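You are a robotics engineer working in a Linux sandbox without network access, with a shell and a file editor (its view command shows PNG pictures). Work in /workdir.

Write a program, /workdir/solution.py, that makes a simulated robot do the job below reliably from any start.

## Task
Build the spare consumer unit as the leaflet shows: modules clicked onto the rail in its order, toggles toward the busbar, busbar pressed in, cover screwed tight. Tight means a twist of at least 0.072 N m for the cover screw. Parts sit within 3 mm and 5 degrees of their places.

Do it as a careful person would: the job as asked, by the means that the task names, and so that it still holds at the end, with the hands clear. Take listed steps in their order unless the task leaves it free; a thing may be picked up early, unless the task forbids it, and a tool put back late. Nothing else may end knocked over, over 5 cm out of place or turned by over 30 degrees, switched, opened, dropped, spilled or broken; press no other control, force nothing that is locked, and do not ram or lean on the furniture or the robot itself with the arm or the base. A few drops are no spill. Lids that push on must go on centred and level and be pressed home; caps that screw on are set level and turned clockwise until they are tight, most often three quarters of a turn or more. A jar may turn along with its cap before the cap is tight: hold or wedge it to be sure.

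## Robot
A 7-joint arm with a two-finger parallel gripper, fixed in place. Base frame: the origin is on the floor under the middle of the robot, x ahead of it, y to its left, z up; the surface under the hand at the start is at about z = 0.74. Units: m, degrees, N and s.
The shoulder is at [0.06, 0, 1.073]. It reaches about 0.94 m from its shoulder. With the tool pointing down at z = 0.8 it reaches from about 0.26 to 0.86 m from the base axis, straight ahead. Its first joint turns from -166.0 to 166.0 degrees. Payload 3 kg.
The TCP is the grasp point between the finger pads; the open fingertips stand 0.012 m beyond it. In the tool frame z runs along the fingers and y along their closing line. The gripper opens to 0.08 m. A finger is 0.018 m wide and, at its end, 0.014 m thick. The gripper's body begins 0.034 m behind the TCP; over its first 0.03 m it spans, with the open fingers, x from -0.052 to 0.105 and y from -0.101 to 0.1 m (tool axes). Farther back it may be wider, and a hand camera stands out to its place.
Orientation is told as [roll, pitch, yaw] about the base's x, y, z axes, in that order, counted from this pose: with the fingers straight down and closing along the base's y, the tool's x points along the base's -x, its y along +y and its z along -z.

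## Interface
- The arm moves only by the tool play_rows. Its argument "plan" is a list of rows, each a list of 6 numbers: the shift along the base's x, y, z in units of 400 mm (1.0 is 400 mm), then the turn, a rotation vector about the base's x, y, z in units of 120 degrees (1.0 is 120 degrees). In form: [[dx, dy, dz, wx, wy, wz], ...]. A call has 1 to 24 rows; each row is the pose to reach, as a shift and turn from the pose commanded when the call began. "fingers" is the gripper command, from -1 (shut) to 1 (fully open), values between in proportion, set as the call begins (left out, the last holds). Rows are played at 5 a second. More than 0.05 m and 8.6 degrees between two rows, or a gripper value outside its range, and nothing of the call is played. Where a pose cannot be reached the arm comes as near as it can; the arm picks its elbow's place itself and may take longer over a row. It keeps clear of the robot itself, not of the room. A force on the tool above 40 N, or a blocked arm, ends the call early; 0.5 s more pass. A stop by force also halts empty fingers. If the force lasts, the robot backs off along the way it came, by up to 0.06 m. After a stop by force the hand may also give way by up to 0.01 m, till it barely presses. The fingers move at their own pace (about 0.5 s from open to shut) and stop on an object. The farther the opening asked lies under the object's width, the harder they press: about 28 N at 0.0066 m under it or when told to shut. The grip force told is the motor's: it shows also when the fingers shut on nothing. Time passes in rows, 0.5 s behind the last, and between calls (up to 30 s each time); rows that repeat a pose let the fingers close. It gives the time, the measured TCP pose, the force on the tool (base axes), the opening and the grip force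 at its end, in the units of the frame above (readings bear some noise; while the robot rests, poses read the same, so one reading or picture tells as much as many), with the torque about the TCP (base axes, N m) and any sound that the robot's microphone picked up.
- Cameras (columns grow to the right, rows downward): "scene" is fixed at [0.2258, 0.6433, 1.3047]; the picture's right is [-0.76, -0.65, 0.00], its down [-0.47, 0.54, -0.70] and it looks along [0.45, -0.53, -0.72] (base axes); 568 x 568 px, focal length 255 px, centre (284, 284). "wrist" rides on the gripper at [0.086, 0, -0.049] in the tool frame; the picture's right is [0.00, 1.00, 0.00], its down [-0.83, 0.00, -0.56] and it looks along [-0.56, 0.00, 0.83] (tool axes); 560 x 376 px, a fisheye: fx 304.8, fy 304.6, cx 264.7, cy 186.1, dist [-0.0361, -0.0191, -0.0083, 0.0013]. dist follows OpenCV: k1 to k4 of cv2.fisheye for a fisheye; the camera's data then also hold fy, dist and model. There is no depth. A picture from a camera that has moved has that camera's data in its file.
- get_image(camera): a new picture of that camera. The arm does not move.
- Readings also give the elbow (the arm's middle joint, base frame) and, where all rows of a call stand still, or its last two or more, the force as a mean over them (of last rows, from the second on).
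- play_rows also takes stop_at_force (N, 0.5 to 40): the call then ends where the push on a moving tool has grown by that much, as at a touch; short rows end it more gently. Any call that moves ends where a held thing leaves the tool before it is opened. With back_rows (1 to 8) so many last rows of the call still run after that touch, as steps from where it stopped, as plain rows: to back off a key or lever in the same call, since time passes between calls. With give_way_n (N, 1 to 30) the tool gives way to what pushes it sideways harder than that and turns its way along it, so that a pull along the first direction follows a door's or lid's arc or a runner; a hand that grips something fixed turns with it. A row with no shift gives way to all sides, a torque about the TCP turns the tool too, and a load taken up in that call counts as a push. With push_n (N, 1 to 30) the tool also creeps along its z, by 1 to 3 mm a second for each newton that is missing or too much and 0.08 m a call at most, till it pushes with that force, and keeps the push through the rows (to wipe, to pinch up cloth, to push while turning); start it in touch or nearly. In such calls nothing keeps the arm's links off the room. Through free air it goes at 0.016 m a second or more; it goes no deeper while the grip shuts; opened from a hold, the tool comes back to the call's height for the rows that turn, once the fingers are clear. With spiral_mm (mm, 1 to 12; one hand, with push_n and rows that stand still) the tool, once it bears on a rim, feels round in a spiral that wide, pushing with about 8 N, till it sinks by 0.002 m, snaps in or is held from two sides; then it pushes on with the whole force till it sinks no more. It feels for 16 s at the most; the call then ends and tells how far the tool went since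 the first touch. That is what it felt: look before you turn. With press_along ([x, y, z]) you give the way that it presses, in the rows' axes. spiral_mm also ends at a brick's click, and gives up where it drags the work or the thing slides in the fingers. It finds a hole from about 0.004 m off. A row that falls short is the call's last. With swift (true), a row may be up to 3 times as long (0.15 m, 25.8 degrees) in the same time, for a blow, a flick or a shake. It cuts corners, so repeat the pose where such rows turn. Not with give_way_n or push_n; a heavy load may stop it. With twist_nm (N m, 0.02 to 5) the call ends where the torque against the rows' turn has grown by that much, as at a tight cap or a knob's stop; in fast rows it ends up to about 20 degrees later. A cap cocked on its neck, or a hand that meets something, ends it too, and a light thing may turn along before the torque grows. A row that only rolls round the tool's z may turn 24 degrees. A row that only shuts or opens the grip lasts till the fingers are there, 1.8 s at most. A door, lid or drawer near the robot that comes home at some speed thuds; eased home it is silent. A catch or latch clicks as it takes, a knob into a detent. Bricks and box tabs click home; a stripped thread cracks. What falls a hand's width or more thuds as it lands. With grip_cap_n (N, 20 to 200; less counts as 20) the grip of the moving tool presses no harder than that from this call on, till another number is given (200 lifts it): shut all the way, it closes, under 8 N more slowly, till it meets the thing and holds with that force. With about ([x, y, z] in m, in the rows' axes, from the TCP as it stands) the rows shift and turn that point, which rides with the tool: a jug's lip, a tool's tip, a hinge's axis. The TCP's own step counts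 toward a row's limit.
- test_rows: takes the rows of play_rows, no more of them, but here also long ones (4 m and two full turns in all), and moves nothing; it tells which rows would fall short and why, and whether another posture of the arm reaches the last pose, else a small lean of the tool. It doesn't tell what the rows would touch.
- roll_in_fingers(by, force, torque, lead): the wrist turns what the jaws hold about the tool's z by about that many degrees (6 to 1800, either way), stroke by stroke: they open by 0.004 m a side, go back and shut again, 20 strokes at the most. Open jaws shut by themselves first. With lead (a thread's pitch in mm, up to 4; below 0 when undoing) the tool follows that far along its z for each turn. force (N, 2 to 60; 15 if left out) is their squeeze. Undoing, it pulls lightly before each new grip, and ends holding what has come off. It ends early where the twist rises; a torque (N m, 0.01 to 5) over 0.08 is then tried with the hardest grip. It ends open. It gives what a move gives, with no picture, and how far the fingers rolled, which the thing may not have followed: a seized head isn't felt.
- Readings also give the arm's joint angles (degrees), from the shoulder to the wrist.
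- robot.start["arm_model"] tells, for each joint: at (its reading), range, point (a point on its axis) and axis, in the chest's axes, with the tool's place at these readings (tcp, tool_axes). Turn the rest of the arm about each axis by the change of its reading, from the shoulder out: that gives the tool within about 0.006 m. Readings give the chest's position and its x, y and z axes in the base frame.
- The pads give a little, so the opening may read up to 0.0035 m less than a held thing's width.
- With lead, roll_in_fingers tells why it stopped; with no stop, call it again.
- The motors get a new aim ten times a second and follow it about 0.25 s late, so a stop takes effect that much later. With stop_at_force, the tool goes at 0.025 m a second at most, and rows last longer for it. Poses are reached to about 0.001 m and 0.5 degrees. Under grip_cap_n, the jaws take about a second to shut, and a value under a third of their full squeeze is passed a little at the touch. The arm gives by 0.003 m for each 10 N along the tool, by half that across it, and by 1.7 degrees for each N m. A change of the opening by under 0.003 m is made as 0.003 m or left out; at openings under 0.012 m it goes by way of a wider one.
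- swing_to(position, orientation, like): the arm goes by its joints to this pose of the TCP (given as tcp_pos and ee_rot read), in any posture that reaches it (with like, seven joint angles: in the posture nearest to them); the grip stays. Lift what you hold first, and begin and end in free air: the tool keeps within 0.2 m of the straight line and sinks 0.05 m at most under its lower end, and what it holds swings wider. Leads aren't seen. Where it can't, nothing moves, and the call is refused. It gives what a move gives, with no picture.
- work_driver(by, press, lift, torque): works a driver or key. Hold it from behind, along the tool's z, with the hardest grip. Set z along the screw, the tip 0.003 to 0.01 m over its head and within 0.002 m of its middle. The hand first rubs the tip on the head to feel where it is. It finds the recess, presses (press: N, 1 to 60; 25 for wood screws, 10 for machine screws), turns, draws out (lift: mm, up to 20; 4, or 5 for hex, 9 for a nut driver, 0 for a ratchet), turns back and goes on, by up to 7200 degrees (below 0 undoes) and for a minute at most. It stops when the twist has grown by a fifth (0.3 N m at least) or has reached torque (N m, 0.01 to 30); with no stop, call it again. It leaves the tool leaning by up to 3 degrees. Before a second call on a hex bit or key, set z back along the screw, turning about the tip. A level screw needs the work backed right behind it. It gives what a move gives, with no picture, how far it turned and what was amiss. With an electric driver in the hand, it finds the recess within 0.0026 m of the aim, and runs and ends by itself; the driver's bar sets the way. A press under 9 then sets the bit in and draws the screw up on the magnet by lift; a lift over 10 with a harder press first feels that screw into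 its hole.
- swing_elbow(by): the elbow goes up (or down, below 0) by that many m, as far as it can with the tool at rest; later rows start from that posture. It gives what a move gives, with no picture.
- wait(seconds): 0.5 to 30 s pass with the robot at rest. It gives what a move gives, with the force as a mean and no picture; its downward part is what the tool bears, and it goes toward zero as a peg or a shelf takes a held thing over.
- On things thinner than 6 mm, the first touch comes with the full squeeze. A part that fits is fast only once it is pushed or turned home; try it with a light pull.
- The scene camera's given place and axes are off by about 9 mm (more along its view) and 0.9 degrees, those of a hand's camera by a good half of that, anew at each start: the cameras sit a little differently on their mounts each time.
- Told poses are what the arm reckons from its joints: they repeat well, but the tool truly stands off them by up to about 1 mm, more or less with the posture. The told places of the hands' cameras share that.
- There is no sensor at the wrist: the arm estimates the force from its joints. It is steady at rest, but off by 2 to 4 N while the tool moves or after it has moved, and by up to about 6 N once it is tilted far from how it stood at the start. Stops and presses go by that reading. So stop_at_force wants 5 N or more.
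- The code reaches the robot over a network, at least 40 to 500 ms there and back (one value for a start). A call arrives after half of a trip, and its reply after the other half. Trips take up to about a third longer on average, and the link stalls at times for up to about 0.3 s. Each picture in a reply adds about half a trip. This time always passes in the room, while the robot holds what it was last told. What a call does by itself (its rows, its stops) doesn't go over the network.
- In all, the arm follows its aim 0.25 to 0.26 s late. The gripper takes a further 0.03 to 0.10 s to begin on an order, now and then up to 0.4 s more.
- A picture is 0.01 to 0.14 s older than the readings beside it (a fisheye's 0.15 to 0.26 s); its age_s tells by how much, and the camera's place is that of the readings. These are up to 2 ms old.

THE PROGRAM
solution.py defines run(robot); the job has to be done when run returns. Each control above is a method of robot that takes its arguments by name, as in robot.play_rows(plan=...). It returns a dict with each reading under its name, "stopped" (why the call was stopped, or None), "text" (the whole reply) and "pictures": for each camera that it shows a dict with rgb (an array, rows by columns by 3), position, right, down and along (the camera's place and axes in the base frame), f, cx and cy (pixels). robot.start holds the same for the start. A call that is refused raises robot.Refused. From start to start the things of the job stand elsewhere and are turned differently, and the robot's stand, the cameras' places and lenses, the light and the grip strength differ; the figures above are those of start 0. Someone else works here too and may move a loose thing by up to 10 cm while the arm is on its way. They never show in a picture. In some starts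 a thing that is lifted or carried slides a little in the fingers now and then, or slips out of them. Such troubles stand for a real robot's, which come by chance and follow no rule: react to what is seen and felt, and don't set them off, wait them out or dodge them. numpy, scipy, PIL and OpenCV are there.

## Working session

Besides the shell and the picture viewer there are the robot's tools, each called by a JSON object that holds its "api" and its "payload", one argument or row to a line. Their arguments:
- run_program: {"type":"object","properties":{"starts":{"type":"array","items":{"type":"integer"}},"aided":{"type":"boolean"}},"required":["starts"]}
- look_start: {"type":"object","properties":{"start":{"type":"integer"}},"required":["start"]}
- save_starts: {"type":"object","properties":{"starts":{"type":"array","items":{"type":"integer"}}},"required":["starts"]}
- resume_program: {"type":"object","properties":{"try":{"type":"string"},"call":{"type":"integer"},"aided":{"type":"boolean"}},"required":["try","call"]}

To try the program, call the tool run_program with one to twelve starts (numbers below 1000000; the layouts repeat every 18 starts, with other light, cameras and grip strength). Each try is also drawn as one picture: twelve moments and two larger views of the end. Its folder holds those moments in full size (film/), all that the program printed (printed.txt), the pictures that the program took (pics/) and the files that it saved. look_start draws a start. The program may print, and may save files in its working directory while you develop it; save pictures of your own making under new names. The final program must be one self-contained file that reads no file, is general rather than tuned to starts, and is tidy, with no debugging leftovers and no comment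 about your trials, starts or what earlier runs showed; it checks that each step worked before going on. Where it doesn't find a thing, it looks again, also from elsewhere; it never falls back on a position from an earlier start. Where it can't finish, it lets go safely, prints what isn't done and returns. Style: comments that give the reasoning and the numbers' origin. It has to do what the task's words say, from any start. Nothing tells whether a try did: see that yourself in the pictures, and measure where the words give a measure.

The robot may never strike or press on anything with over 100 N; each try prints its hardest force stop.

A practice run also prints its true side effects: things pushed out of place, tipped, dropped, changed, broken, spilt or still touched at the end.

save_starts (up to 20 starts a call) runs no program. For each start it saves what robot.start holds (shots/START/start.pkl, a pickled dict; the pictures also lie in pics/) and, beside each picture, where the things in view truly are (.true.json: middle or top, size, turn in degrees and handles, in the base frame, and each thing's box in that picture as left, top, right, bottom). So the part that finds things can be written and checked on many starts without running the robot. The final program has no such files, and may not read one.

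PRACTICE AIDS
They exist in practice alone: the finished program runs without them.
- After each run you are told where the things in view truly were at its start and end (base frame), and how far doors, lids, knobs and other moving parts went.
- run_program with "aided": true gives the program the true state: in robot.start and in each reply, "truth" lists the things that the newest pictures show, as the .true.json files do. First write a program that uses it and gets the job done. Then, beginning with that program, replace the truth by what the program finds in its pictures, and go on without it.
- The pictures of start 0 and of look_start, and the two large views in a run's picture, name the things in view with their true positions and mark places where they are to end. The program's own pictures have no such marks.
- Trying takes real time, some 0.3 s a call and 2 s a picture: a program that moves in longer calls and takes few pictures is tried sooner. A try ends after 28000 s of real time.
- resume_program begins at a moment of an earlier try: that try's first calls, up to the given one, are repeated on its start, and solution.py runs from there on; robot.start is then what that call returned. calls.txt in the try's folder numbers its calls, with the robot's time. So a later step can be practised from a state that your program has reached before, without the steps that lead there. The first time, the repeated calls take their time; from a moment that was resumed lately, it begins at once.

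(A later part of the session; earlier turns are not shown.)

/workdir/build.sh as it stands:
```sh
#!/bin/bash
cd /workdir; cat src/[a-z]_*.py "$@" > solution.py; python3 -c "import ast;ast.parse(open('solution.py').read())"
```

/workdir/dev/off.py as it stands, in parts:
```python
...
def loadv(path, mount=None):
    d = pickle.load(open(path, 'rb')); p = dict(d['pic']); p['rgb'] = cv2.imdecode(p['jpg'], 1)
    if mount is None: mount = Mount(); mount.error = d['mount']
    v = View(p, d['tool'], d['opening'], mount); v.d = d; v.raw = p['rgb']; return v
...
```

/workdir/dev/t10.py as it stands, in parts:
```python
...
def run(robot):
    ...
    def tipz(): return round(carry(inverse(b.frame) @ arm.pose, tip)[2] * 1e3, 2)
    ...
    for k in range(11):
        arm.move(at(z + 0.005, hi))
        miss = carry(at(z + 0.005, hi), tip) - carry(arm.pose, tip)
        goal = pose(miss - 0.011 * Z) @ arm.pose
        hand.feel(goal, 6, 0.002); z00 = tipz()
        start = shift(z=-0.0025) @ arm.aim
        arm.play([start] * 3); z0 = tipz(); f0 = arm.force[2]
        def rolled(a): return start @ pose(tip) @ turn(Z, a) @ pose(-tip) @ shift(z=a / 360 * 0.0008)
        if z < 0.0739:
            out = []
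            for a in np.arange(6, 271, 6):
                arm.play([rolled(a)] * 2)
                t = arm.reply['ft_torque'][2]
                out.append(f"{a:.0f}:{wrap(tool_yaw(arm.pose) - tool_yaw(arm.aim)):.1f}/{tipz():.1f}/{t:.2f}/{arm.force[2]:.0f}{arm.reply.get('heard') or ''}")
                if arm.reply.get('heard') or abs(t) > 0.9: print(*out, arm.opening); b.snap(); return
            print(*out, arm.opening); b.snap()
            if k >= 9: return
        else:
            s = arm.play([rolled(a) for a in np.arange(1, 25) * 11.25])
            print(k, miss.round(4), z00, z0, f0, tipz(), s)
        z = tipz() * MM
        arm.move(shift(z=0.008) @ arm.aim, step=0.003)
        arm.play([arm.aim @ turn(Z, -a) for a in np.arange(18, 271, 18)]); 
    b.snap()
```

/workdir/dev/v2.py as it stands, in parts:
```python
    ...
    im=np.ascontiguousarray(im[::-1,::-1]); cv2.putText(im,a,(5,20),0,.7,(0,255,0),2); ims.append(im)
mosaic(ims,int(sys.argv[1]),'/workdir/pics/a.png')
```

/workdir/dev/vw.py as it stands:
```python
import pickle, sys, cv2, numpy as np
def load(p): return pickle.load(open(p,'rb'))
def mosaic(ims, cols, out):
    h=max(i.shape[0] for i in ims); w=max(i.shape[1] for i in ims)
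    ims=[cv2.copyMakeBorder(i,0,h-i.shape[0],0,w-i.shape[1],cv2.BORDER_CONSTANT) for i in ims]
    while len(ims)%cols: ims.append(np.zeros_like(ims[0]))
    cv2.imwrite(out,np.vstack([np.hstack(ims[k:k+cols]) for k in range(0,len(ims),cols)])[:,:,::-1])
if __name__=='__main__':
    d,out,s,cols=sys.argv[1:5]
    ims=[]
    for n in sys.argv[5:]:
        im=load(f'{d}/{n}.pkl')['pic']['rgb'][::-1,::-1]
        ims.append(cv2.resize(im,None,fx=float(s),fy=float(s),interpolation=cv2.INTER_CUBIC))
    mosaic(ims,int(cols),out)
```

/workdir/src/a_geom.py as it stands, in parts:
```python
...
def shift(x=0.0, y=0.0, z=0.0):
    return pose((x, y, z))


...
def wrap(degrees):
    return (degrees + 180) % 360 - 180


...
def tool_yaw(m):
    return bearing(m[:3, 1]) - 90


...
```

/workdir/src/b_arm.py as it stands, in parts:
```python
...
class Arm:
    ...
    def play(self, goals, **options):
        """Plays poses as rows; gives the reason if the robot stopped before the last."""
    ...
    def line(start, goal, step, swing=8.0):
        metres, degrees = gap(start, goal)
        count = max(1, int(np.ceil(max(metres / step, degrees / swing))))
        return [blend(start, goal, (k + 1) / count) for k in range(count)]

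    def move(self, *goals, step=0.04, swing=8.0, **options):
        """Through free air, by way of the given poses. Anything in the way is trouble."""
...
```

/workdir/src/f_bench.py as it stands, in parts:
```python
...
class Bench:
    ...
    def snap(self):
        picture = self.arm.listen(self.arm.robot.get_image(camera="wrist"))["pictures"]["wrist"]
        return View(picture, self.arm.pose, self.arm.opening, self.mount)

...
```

{"api": "resume_program", "payload": {
  "try": "022_start9",
  "call": 161
}}

```text
start 9: the program ran to its end; ended at 521 s after 114 calls; force stops 0; side effects: none; picture: runs/030_start9/film.png
truly, at the start (base frame, m): front cover middle [0.634, 0.368, 0.778], turned -45.0 degrees; main switch middle [0.297, 0.783, 0.77], turned 60.0 degrees; safety switch middle [0.2, 0.808, 0.79], turned -45.0 degrees; forty amp breaker middle [0.133, 0.692, 0.79], turned -45.0 degrees; thirty-two amp breaker middle [0.299, 0.709, 0.79], turned -45.0 degrees; sixteen amp breaker middle [0.069, 0.755, 0.79], turned -45.0 degrees; sixteen amp breaker middle [0.204, 0.621, 0.79], turned -45.0 degrees; six amp breaker middle [0.168, 0.656, 0.79], turned -45.0 degrees; six amp breaker middle [0.158, 0.851, 0.79], turned -45.0 degrees; blank module middle [0.101, 0.723, 0.786], turned -45.0 degrees; busbar middle [0.304, 0.416, 0.756], turned -40.0 degrees; cover screw middle [0.335, 0.496, 0.756], turned 176.0 degrees; cross screwdriver middle [0.55, 0.274, 0.767], turned -45.0 degrees; consumer unit board middle [0.388, 0.529, 0.754], turned -45.0 degrees; consumer unit base middle [0.423, 0.564, 0.787], turned -45.0 degrees
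truly, at the end (base frame, m): front cover middle [0.423, 0.563, 0.814], turned 135.0 degrees; main switch middle [0.297, 0.782, 0.77], turned 64.0 degrees; safety switch middle [0.2, 0.808, 0.79], turned -45.0 degrees; forty amp breaker middle [0.133, 0.691, 0.79], turned -45.0 degrees; thirty-two amp breaker middle [0.299, 0.709, 0.79], turned -45.0 degrees; sixteen amp breaker middle [0.07, 0.755, 0.79], turned -45.0 degrees; sixteen amp breaker middle [0.204, 0.621, 0.79], turned -45.0 degrees; six amp breaker middle [0.169, 0.656, 0.79], turned -45.0 degrees; six amp breaker middle [0.158, 0.851, 0.79], turned -45.0 degrees; blank module middle [0.101, 0.723, 0.786], turned -45.0 degrees; busbar middle [0.304, 0.416, 0.756], turned -40.0 degrees; cover screw middle [0.335, 0.495, 0.755], turned -130.0 degrees; cover screw middle [0.343, 0.644, 0.819], turned -83.0 degrees; cross screwdriver middle [0.321, 0.618, 0.923], turned 36.0 degrees; consumer unit base middle [0.423, 0.564, 0.787], turned -45.0 degrees; consumer unit board middle [0.388, 0.529, 0.754], turned -45.0 degrees
0.7793904208998549 0.18716423 [-0.0018 -0.0006  0.1789]
[-0.00103757  0.11204173]
0 [-0.0003  0.0006 -0.0011] 78.47 78.47 5.27 77.18 None
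1 [ 0.0006 -0.0002 -0.0001] 79.98 79.98 5.75 79.17 None
2 [-0.001  -0.     -0.0004] 79.27 79.27 5.35 78.68 None
3 [ 0.0003 -0.0004  0.0004] 78.68 78.58 3.61 77.97 None
4 [-0.0001 -0.0003 -0.0003] 80.57 80.57 4.31 80.08 None
5 [ 0.001  -0.0001 -0.0005] 84.49 83.69 2.87 82.77 None
6 [-0.0002 -0.0008  0.0002] 82.97 82.97 3.9 82.28 None
7 [-0.0002  0.0002 -0.0003] 82.28 82.27 5.44 81.59 None
8 [-0.0009 -0.0006  0.    ] 84.27 82.27 1.67 81.49 stopped in row 19: the held thing left the tool; the commanded pose is now the measured one
9 [-0.0001  0.     -0.0005] 75.28 72.78 1.93 72.28 None
6:0.0/63.3/0.06/1 12:0.2/63.5/0.12/1 18:-0.1/63.7/0.16/2 24:0.1/63.4/0.10/2 30:0.1/63.3/0.05/1 36:0.3/63.2/-0.05/2 42:-0.1/62.8/-0.10/1 48:0.2/63.5/-0.02/0 54:0.1/63.0/-0.04/3 60:0.1/63.0/-0.08/1 66:0.1/63.8/-0.16/1 72:0.2/63.8/-0.08/1 78:0.1/63.1/0.04/1 84:0.2/63.1/0.02/1 90:0.2/63.5/-0.05/2 96:0.2/63.4/0.00/1 102:0.3/63.2/0.05/0 108:-0.1/63.2/0.14/2 114:0.2/63.2/0.24/3 120:0.3/63.1/0.29/1 126:0.2/62.9/0.30/-0 132:0.3/63.0/0.34/-0 138:0.0/63.4/0.12/0 144:0.2/63.6/0.08/1 150:0.0/63.3/0.09/1 156:0.1/63.1/0.06/1 162:0.2/63.5/0.10/0 168:0.2/62.9/0.17/-0 174:0.2/63.9/0.16/2 180:0.1/63.7/0.06/3 186:0.1/63.7/0.15/1 192:0.1/63.3/-0.06/2 198:0.1/63.6/-0.04/1 204:0.2/63.3/0.06/2 210:0.2/63.6/0.08/1 216:0.1/63.3/0.17/1 222:0.3/63.4/0.22/-0 228:0.1/63.4/0.20/-0 234:0.1/63.5/0.22/-0 240:0.2/63.1/0.11/2 246:0.3/63.0/0.10/-1 252:0.3/62.8/0.10/0 258:0.1/63.4/0.16/0 264:0.2/63.5/0.10/-0 270:0.3/63.6/0.15/-0 0.0
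```

View /workdir/runs/030_start9/film.png

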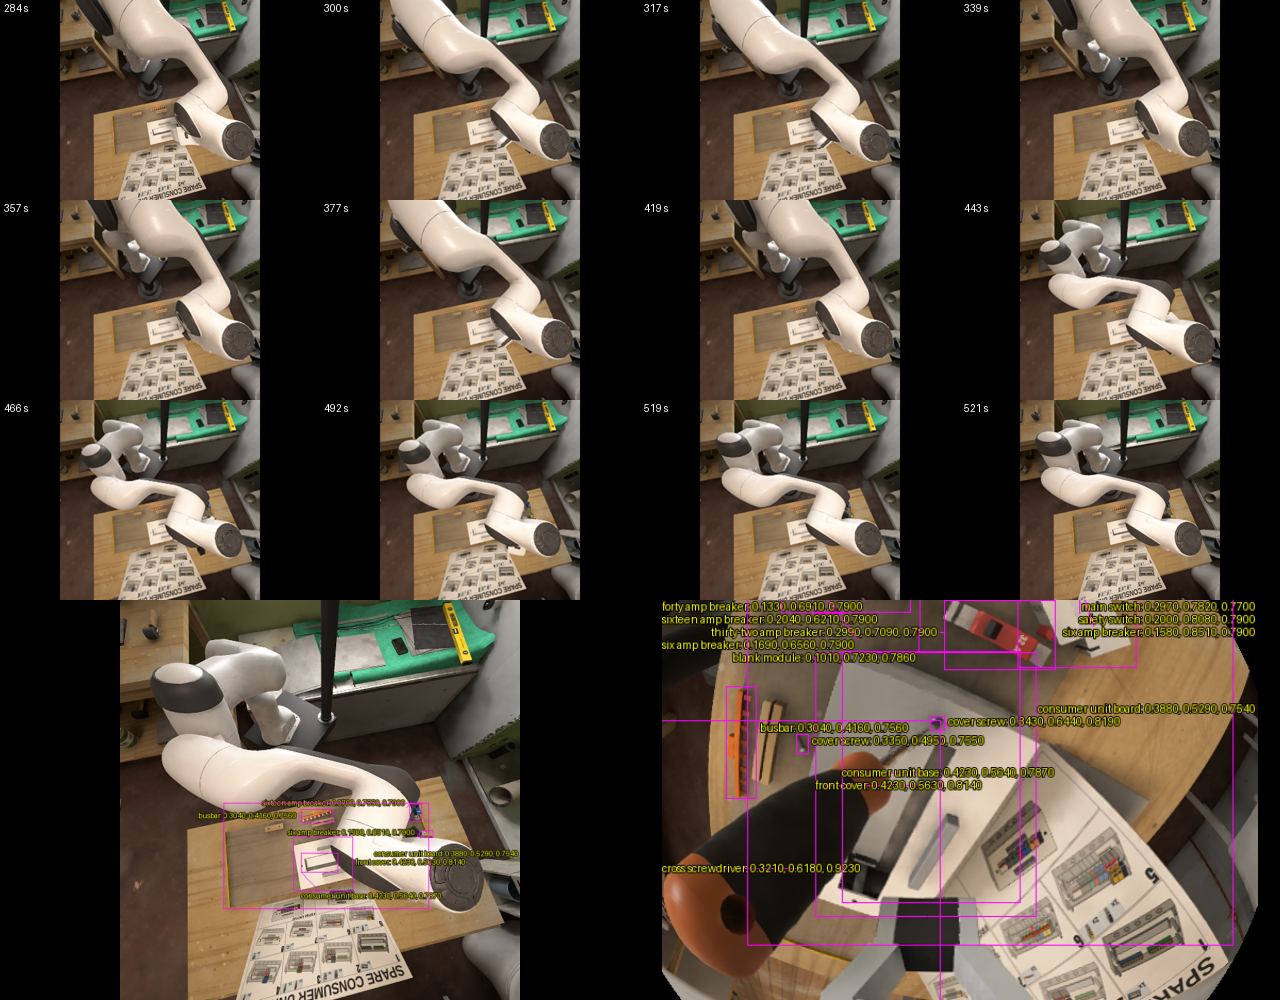

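```bash
cd /workdir; cat runs/030_start9/log.txt | cut -c1-220; ls runs/030_start9/ runs/030_start9/film; grep -c . runs/030_start9/calls.txt; grep -h "inspect\|left the tool" runs/01[123]_start*/log.txt | awk '{print}' | cut -c1-120 | head -60
```

```text
[300s v1]   feel True (0.7,112.4,257.4) y-155 p0 F [ 1.2 -0.5  2.1]
[316s v1]   feel True (1.3,112.3,258.9) y-155 p0 F [-1.   1.   2.5]
[332s v1]   feel True (0.5,112.5,258.2) y-155 p0 F [-1.   2.1  2.4]
[348s v1]   feel True (1.1,112.5,257.6) y-155 p0 F [0.  1.4 0.1]
[364s v1]   feel True (0.2,112.7,259.5) y-155 p0 F [-1.4  1.5  0.9]
[380s v1]   feel True (0.7,112.3,263.4) y-155 p0 F [1.6 1.1 0.3]
[396s v1]   feel True (1.4,112.4,261.9) y-155 p0 F [-0.8  2.7  1.8]
[412s v1]   feel True (0.8,113.1,261.2) y-155 p-0 F [-0.8  1.3  1.5]
[428s v1]   feel True (0.4,112.4,263.2) y-155 p0 F [0.1 1.  0.5]
[434s v1]     ! stopped in row 19: the held thing left the tool; the commanded pose is now the measured one F [0.7 0.5 2.3] w 0.0 q [59.8, 29.9, 8.3, 85.1, -4.9, 65.2, 30.3]
[445s v1]   feel False (0.4,112.2,254.2) y-156 p-0 F [-0.5  2.9  1.7]
[461s v1]   feel False (1.1,111.6,245.1) y-155 p0 F [-0.7  0.8  1.5]
runs/030_start9/:
calls.txt
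film
film.png
log.txt
pics
printed.txt
solution.py
v001.pkl
v002.pkl

runs/030_start9/film:
00_284s.png
01_300s.png
02_317s.png
03_339s.png
04_357s.png
05_377s.png
06_419s.png
07_443s.png
08_466s.png
09_492s.png
10_519s.png
11_521s.png
275
[138s v23] inspect 0.38 slid 1.1 [ 0.9 -0.3 -0.2] [ 0.2 -0.5  0.6]
[180s v27] inspect 0.03 slid 1.1 [0. 0. 0.] [0. 0. 0.]
[130s v23] inspect 0.48 slid 1.0 [0. 0. 0.] [0. 0. 0.]
[172s v27] inspect 0.56 slid 0.6 [-0.  0. -0.] [0. 0. 0.]
[216s v31] inspect 0.64 slid 0.9 [0. 0. 0.] [0. 0. 0.]
[261s v35] inspect 0.6 slid 0.4 [0. 0. 0.] [0. 0. 0.]
[301s v39] inspect 0.65 slid 0.4 [-0.  0. -0.] [0. 0. 0.]
[345s v43] inspect 0.66 slid 1.4 [ 0.9  0.4 -0.4] [-0.2 -1.8  0.2]
[387s v47] inspect 0.62 slid 0.4 [0. 0. 0.] [0. 0. 0.]
[134s v23] inspect 0.68 slid 1.7 [-1.6 -0.3  0.2] [ 0.2 -0.1 -0.1]
[174s v27] inspect 0.06 slid 1.7 [0. 0. 0.] [0. 0. 0.]
[132s v25] inspect 0.32 slid 0.8 [-0.  0. -0.] [0. 0. 0.]
[212s v39] inspect 0.44 slid 0.7 [0. 0. 0.] [0. 0. 0.]
[255s v43] inspect 0.56 slid 1.0 [-0.  0. -0.] [0. 0. 0.]
[292s v46]     ! stopped in row 4: the held thing left the tool; the commanded pose is now the measured one F [-1.2  1.4
[292s v46] move TROUBLE stopped in row 4: the held thing left the tool; the commanded pose is now the measured one
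[292s v46] take TROUBLE stopped in row 4: the held thing left the tool; the commanded pose is now the measured one
[147s v23] inspect 0.6 slid 1.1 [0. 0. 0.] [0. 0. 0.]
[188s v27] inspect 0.77 slid 1.5 [-0.1  1.3 -0.8] [ 0.  -0.2  0.2]
[222s v31] inspect 0.59 slid 0.8 [-0.  0.  0.] [0. 0. 0.]
[287s v36] inspect 0.68 slid 0.8 [0. 0. 0.] [0. 0. 0.]
[322s v39]     ! stopped in row 4: the held thing left the tool; the commanded pose is now the measured one F [1.6 2.2 0
[322s v39] move TROUBLE stopped in row 4: the held thing left the tool; the commanded pose is now the measured one
[322s v39] travel TROUBLE stopped in row 4: the held thing left the tool; the commanded pose is now the measured one
[322s v39] mount_module TROUBLE stopped in row 4: the held thing left the tool; the commanded pose is now the measured o
[368s v46]     ! stopped in row 4: the held thing left the tool; the commanded pose is now the measured one F [ 0.3  0.6
[368s v46] move TROUBLE stopped in row 4: the held thing left the tool; the commanded pose is now the measured one
[368s v46] take TROUBLE stopped in row 4: the held thing left the tool; the commanded pose is now the measured one
[368s v46] mount_module TROUBLE stopped in row 4: the held thing left the tool; the commanded pose is now the measured o
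[467s v57] inspect 0.75 slid 0.6 [-0.  0. -0.] [0. 0. 0.]
[510s v61] inspect 0.6 slid 0.9 [0. 0. 0.] [0. 0. 0.]
[554s v65] inspect 0.73 slid 0.4 [0. 0. 0.] [0. 0. 0.]
[598s v69] inspect 0.73 slid 0.5 [0. 0. 0.] [0. 0. 0.]
[640s v73] inspect 0.74 slid 5.9 [ 4.7  0.  -2.3] [-0.6  1.8 -1.3]
[800s v77] inspect 0.79 slid 0.7 [ 0.  0. -0.] [0. 0. 0.]
[936s v81] inspect 0.73 slid 0.9 [ 0.  0. -0.] [0. 0. 0.]
[1084s v85] inspect 0.71 slid 0.5 [0. 0. 0.] [0. 0. 0.]
[1255s v89] inspect 0.72 slid 0.7 [0. 0. 0.] [0. 0. 0.]
[1298s v93] inspect 0.88 slid 0.7 [0. 0. 0.] [0. 0. 0.]
[1376s v101] inspect 0.83 slid 0.8 [-0.  0. -0.] [0. 0. 0.]
[1419s v107] inspect 0.81 slid 1.9 [ 2.9 -0.2  0.5] [-0.  -8.1 -0.2]
[1476s v112] inspect 0.8 slid 1.3 [0. 0. 0.] [0. 0. 0.]
[138s v23] inspect 0.61 slid 0.8 [ 0.  0. -0.] [0. 0. 0.]
[183s v27] inspect 0.55 slid 0.3 [-0.  0. -0.] [0. 0. 0.]
[226s v31] inspect 0.64 slid 0.9 [-0.  0.  0.] [0. 0. 0.]
[270s v35] inspect 0.67 slid 0.6 [0. 0. 0.] [0. 0. 0.]
[313s v39] inspect 0.66 slid 0.9 [0. 0. 0.] [0. 0. 0.]
[357s v43] inspect 0.7 slid 1.0 [0. 0. 0.] [0. 0. 0.]
[398s v47] inspect 0.71 slid 0.9 [0. 0. 0.] [0. 0. 0.]
[573s v52] inspect 0.75 slid 1.3 [0. 0. 0.] [0. 0. 0.]
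[606s v56] inspect 0.68 slid 0.7 [-0.  0. -0.] [0. 0. 0.]
[650s v60] inspect 0.81 slid 0.3 [-0.  0. -0.] [0. 0. 0.]
[775s v64] inspect 0.73 slid 0.9 [0. 0. 0.] [0. 0. 0.]
[1027s v69] inspect 0.82 slid 0.7 [0. 0. 0.] [0. 0. 0.]
[1091s v78] inspect 0.79 slid 1.4 [-0.  0. -0.] [0. 0. 0.]
[1130s v82] inspect 0.71 slid 1.2 [0. 0. 0.] [0. 0. 0.]
[1171s v86] inspect 0.73 slid 1.4 [0. 0. 0.] [0. 0. 0.]
[1209s v90] inspect 0.79 slid 0.6 [0. 0. 0.] [0. 0. 0.]
[1240s v94] inspect 0.71 slid 0.7 [0. 0. 0.] [0. 0. 0.]
[1282s v98] inspect 0.75 slid 0.9 [-0.  0. -0.] [0. 0. 0.]
```

```bash
cd /workdir; export OMP_NUM_THREADS=1; python3 - <<'E'
s=open('dev/t10.py').read()
a=s.index("        if z < 0.0739:"); c=s.index("        else:\n            s = arm.play")
s=s[:a]+'''        if k == 8:
            out = []; w0 = arm.opening; arm.play([rolled(a) for a in np.arange(1, 9) * 11.25])
            for a in np.arange(96, 271, 6):
                arm.play([rolled(a)] * 2)
                t = arm.reply['ft_torque'][2]; v = b.snap()
                out.append(f"{a:.0f}:v{v.number} {wrap(tool_yaw(arm.pose) - tool_yaw(arm.aim)):.1f}/{tipz():.1f}/{t:.2f}/{arm.force[2]:.0f}/w{arm.opening*1e3:.1f}{arm.reply.get('heard') or ''}")
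                if arm.reply.get('heard') or abs(arm.opening - w0) > 0.0013: break
            print(*out, sep='\\n'); return
'''+s[c:]
s=s.replace("z00, z0, f0, tipz(), s)","z00, z0, f0, tipz(), s, arm.opening); b.snap()")
s=s.replace("        arm.move(shift(z=0.008) @ arm.aim, step=0.003)\n","        arm.move(shift(z=0.008) @ arm.aim, step=0.003); b.snap()\n")
s=s.replace("np.arange(18, 271, 18)]); ","np.arange(18, 271, 18)]); b.snap()")
open('dev/t10.py','w').write(s)
E
./build.sh dev/hooks.py dev/t10.py
```

```text
(no output)
```

{"api": "resume_program", "payload": {
  "try": "022_start9",
  "call": 161
}}

```text
start 9: the program ran to its end; ended at 502 s after 141 calls; force stops 0; side effects: cu driver is still touched; picture: runs/031_start9/film.png
truly, at the start (base frame, m): front cover middle [0.634, 0.368, 0.778], turned -45.0 degrees; main switch middle [0.297, 0.783, 0.77], turned 60.0 degrees; safety switch middle [0.2, 0.808, 0.79], turned -45.0 degrees; forty amp breaker middle [0.133, 0.692, 0.79], turned -45.0 degrees; thirty-two amp breaker middle [0.299, 0.709, 0.79], turned -45.0 degrees; sixteen amp breaker middle [0.069, 0.755, 0.79], turned -45.0 degrees; sixteen amp breaker middle [0.204, 0.621, 0.79], turned -45.0 degrees; six amp breaker middle [0.168, 0.656, 0.79], turned -45.0 degrees; six amp breaker middle [0.158, 0.851, 0.79], turned -45.0 degrees; blank module middle [0.101, 0.723, 0.786], turned -45.0 degrees; busbar middle [0.304, 0.416, 0.756], turned -40.0 degrees; cover screw middle [0.335, 0.496, 0.756], turned 176.0 degrees; cross screwdriver middle [0.55, 0.274, 0.767], turned -45.0 degrees; consumer unit board middle [0.388, 0.529, 0.754], turned -45.0 degrees; consumer unit base middle [0.423, 0.564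, 0.787], turned -45.0 degrees
truly, at the end (base frame, m): front cover middle [0.423, 0.563, 0.814], turned 135.0 degrees; main switch middle [0.297, 0.782, 0.77], turned 63.0 degrees; safety switch middle [0.2, 0.808, 0.79], turned -45.0 degrees; forty amp breaker middle [0.133, 0.691, 0.79], turned -45.0 degrees; thirty-two amp breaker middle [0.299, 0.709, 0.79], turned -45.0 degrees; sixteen amp breaker middle [0.204, 0.621, 0.79], turned -45.0 degrees; six amp breaker middle [0.169, 0.656, 0.79], turned -45.0 degrees; six amp breaker middle [0.158, 0.851, 0.79], turned -45.0 degrees; blank module middle [0.101, 0.723, 0.786], turned -45.0 degrees; busbar middle [0.304, 0.415, 0.756], turned -40.0 degrees; cover screw middle [0.335, 0.495, 0.755], turned -130.0 degrees; cover screw middle [0.343, 0.644, 0.819], turned 44.0 degrees; cross screwdriver middle [0.335, 0.646, 0.929], turned 129.0 degrees; consumer unit base middle [0.423, 0.564, 0.787], turned -45.0 degrees; consumer unit board middle [0.388, 0.529, 0.754], turned -45.0 degrees; consumer unit leaflet middle [0.641, 0.649, 0.873], turned -45.0 degrees
0.7895500725689405 0.20198691 [-0.0018 -0.0006  0.1789]
[-0.00101535  0.11193271]
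0 [ 0.0008 -0.0001 -0.0003] 78.58 78.58 4.49 77.07 None 0.0316
1 [-0.0005 -0.0008 -0.0006] 77.07 76.97 4.49 76.37 None 0.0316
2 [-0.0005 -0.0002  0.0001] 76.47 76.47 4.58 75.79 None 0.0316
3 [-0.0014 -0.0002 -0.0004] 75.87 75.97 4.84 75.59 None 0.0316
4 [-0.0001  0.0004  0.0003] 75.38 75.37 4.68 74.87 None 0.0316
5 [ 0.0002  0.0009 -0.0005] 74.78 74.78 4.67 74.17 None 0.0316
6 [-0.0002  0.0009 -0.0007] 74.08 74.08 3.83 73.67 None 0.0316
7 [ 0.0001  0.0005 -0.0005] 79.18 79.18 4.17 75.57 None 0.0313
96:v26 0.3/78.5/0.16/7/w31.3
102:v27 0.2/78.4/0.05/5/w31.3
108:v28 -0.0/78.4/0.10/5/w31.3
114:v29 -0.0/78.4/0.20/4/w31.3
120:v30 -0.0/78.4/0.15/4/w31.3
126:v31 -0.1/76.8/0.15/2/w31.3
132:v32 -0.1/76.5/0.14/1/w31.3
138:v33 0.1/76.8/0.18/1/w31.3
144:v34 0.2/76.3/0.07/2/w31.3
150:v35 0.2/76.4/0.07/1/w31.3
156:v36 0.3/76.2/0.08/1/w31.3
162:v37 0.3/76.4/0.01/1/w31.3
168:v38 0.3/76.3/0.14/3/w31.3
174:v39 0.2/76.3/0.03/0/w31.3
180:v40 0.3/76.3/-0.03/0/w31.3
186:v41 0.4/76.3/-0.04/1/w31.3
192:v42 0.3/75.4/0.02/-1/w31.3
198:v43 0.4/75.7/0.09/-0/w31.3
204:v44 0.3/75.8/0.08/-3/w31.3
210:v45 0.3/75.9/0.09/0/w31.3
216:v46 0.3/76.3/0.10/1/w31.3
222:v47 0.3/76.7/0.16/2/w31.3
228:v48 0.4/76.5/0.13/1/w31.3
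234:v49 0.4/76.5/0.05/1/w31.3
240:v50 0.3/76.5/0.01/1/w31.3
246:v51 0.3/76.8/-0.04/2/w31.3
252:v52 0.4/76.4/-0.02/1/w31.3
258:v53 0.4/76.7/0.18/3/w31.3
264:v54 0.3/76.8/0.11/4/w31.3
270:v55 0.4/76.5/-0.01/3/w31.3
```

```bash
cd /workdir; export OMP_NUM_THREADS=1; cat > dev/v3.py <<'E'
# ./o v3.py RUN cols n ...   strip along the driver
from off import *
ims=[]
for n in sys.argv[3:]:
    v=loadv(glob.glob(f'/workdir/runs/{sys.argv[1]}_*/v{int(n):03d}.pkl')[0])
    im=np.ascontiguousarray(cv2.resize(v.raw[70:376,185:325],None,fx=1.4,fy=1.4,interpolation=cv2.INTER_CUBIC)[::-1,::-1]); cv2.putText(im,n,(5,20),0,.7,(0,255,0),2)
    for y in (100,300): cv2.line(im,(0,y),(15,y),(0,255,0),1)
    ims.append(im)
mosaic(ims,int(sys.argv[2]),'/workdir/pics/a.png')
E
./o v3.py 031 7 1 2 3 4 17 18 19 20 21 22 23 24 25 26 30 31 35 42 48 52 55
```

```text
(no output)
```

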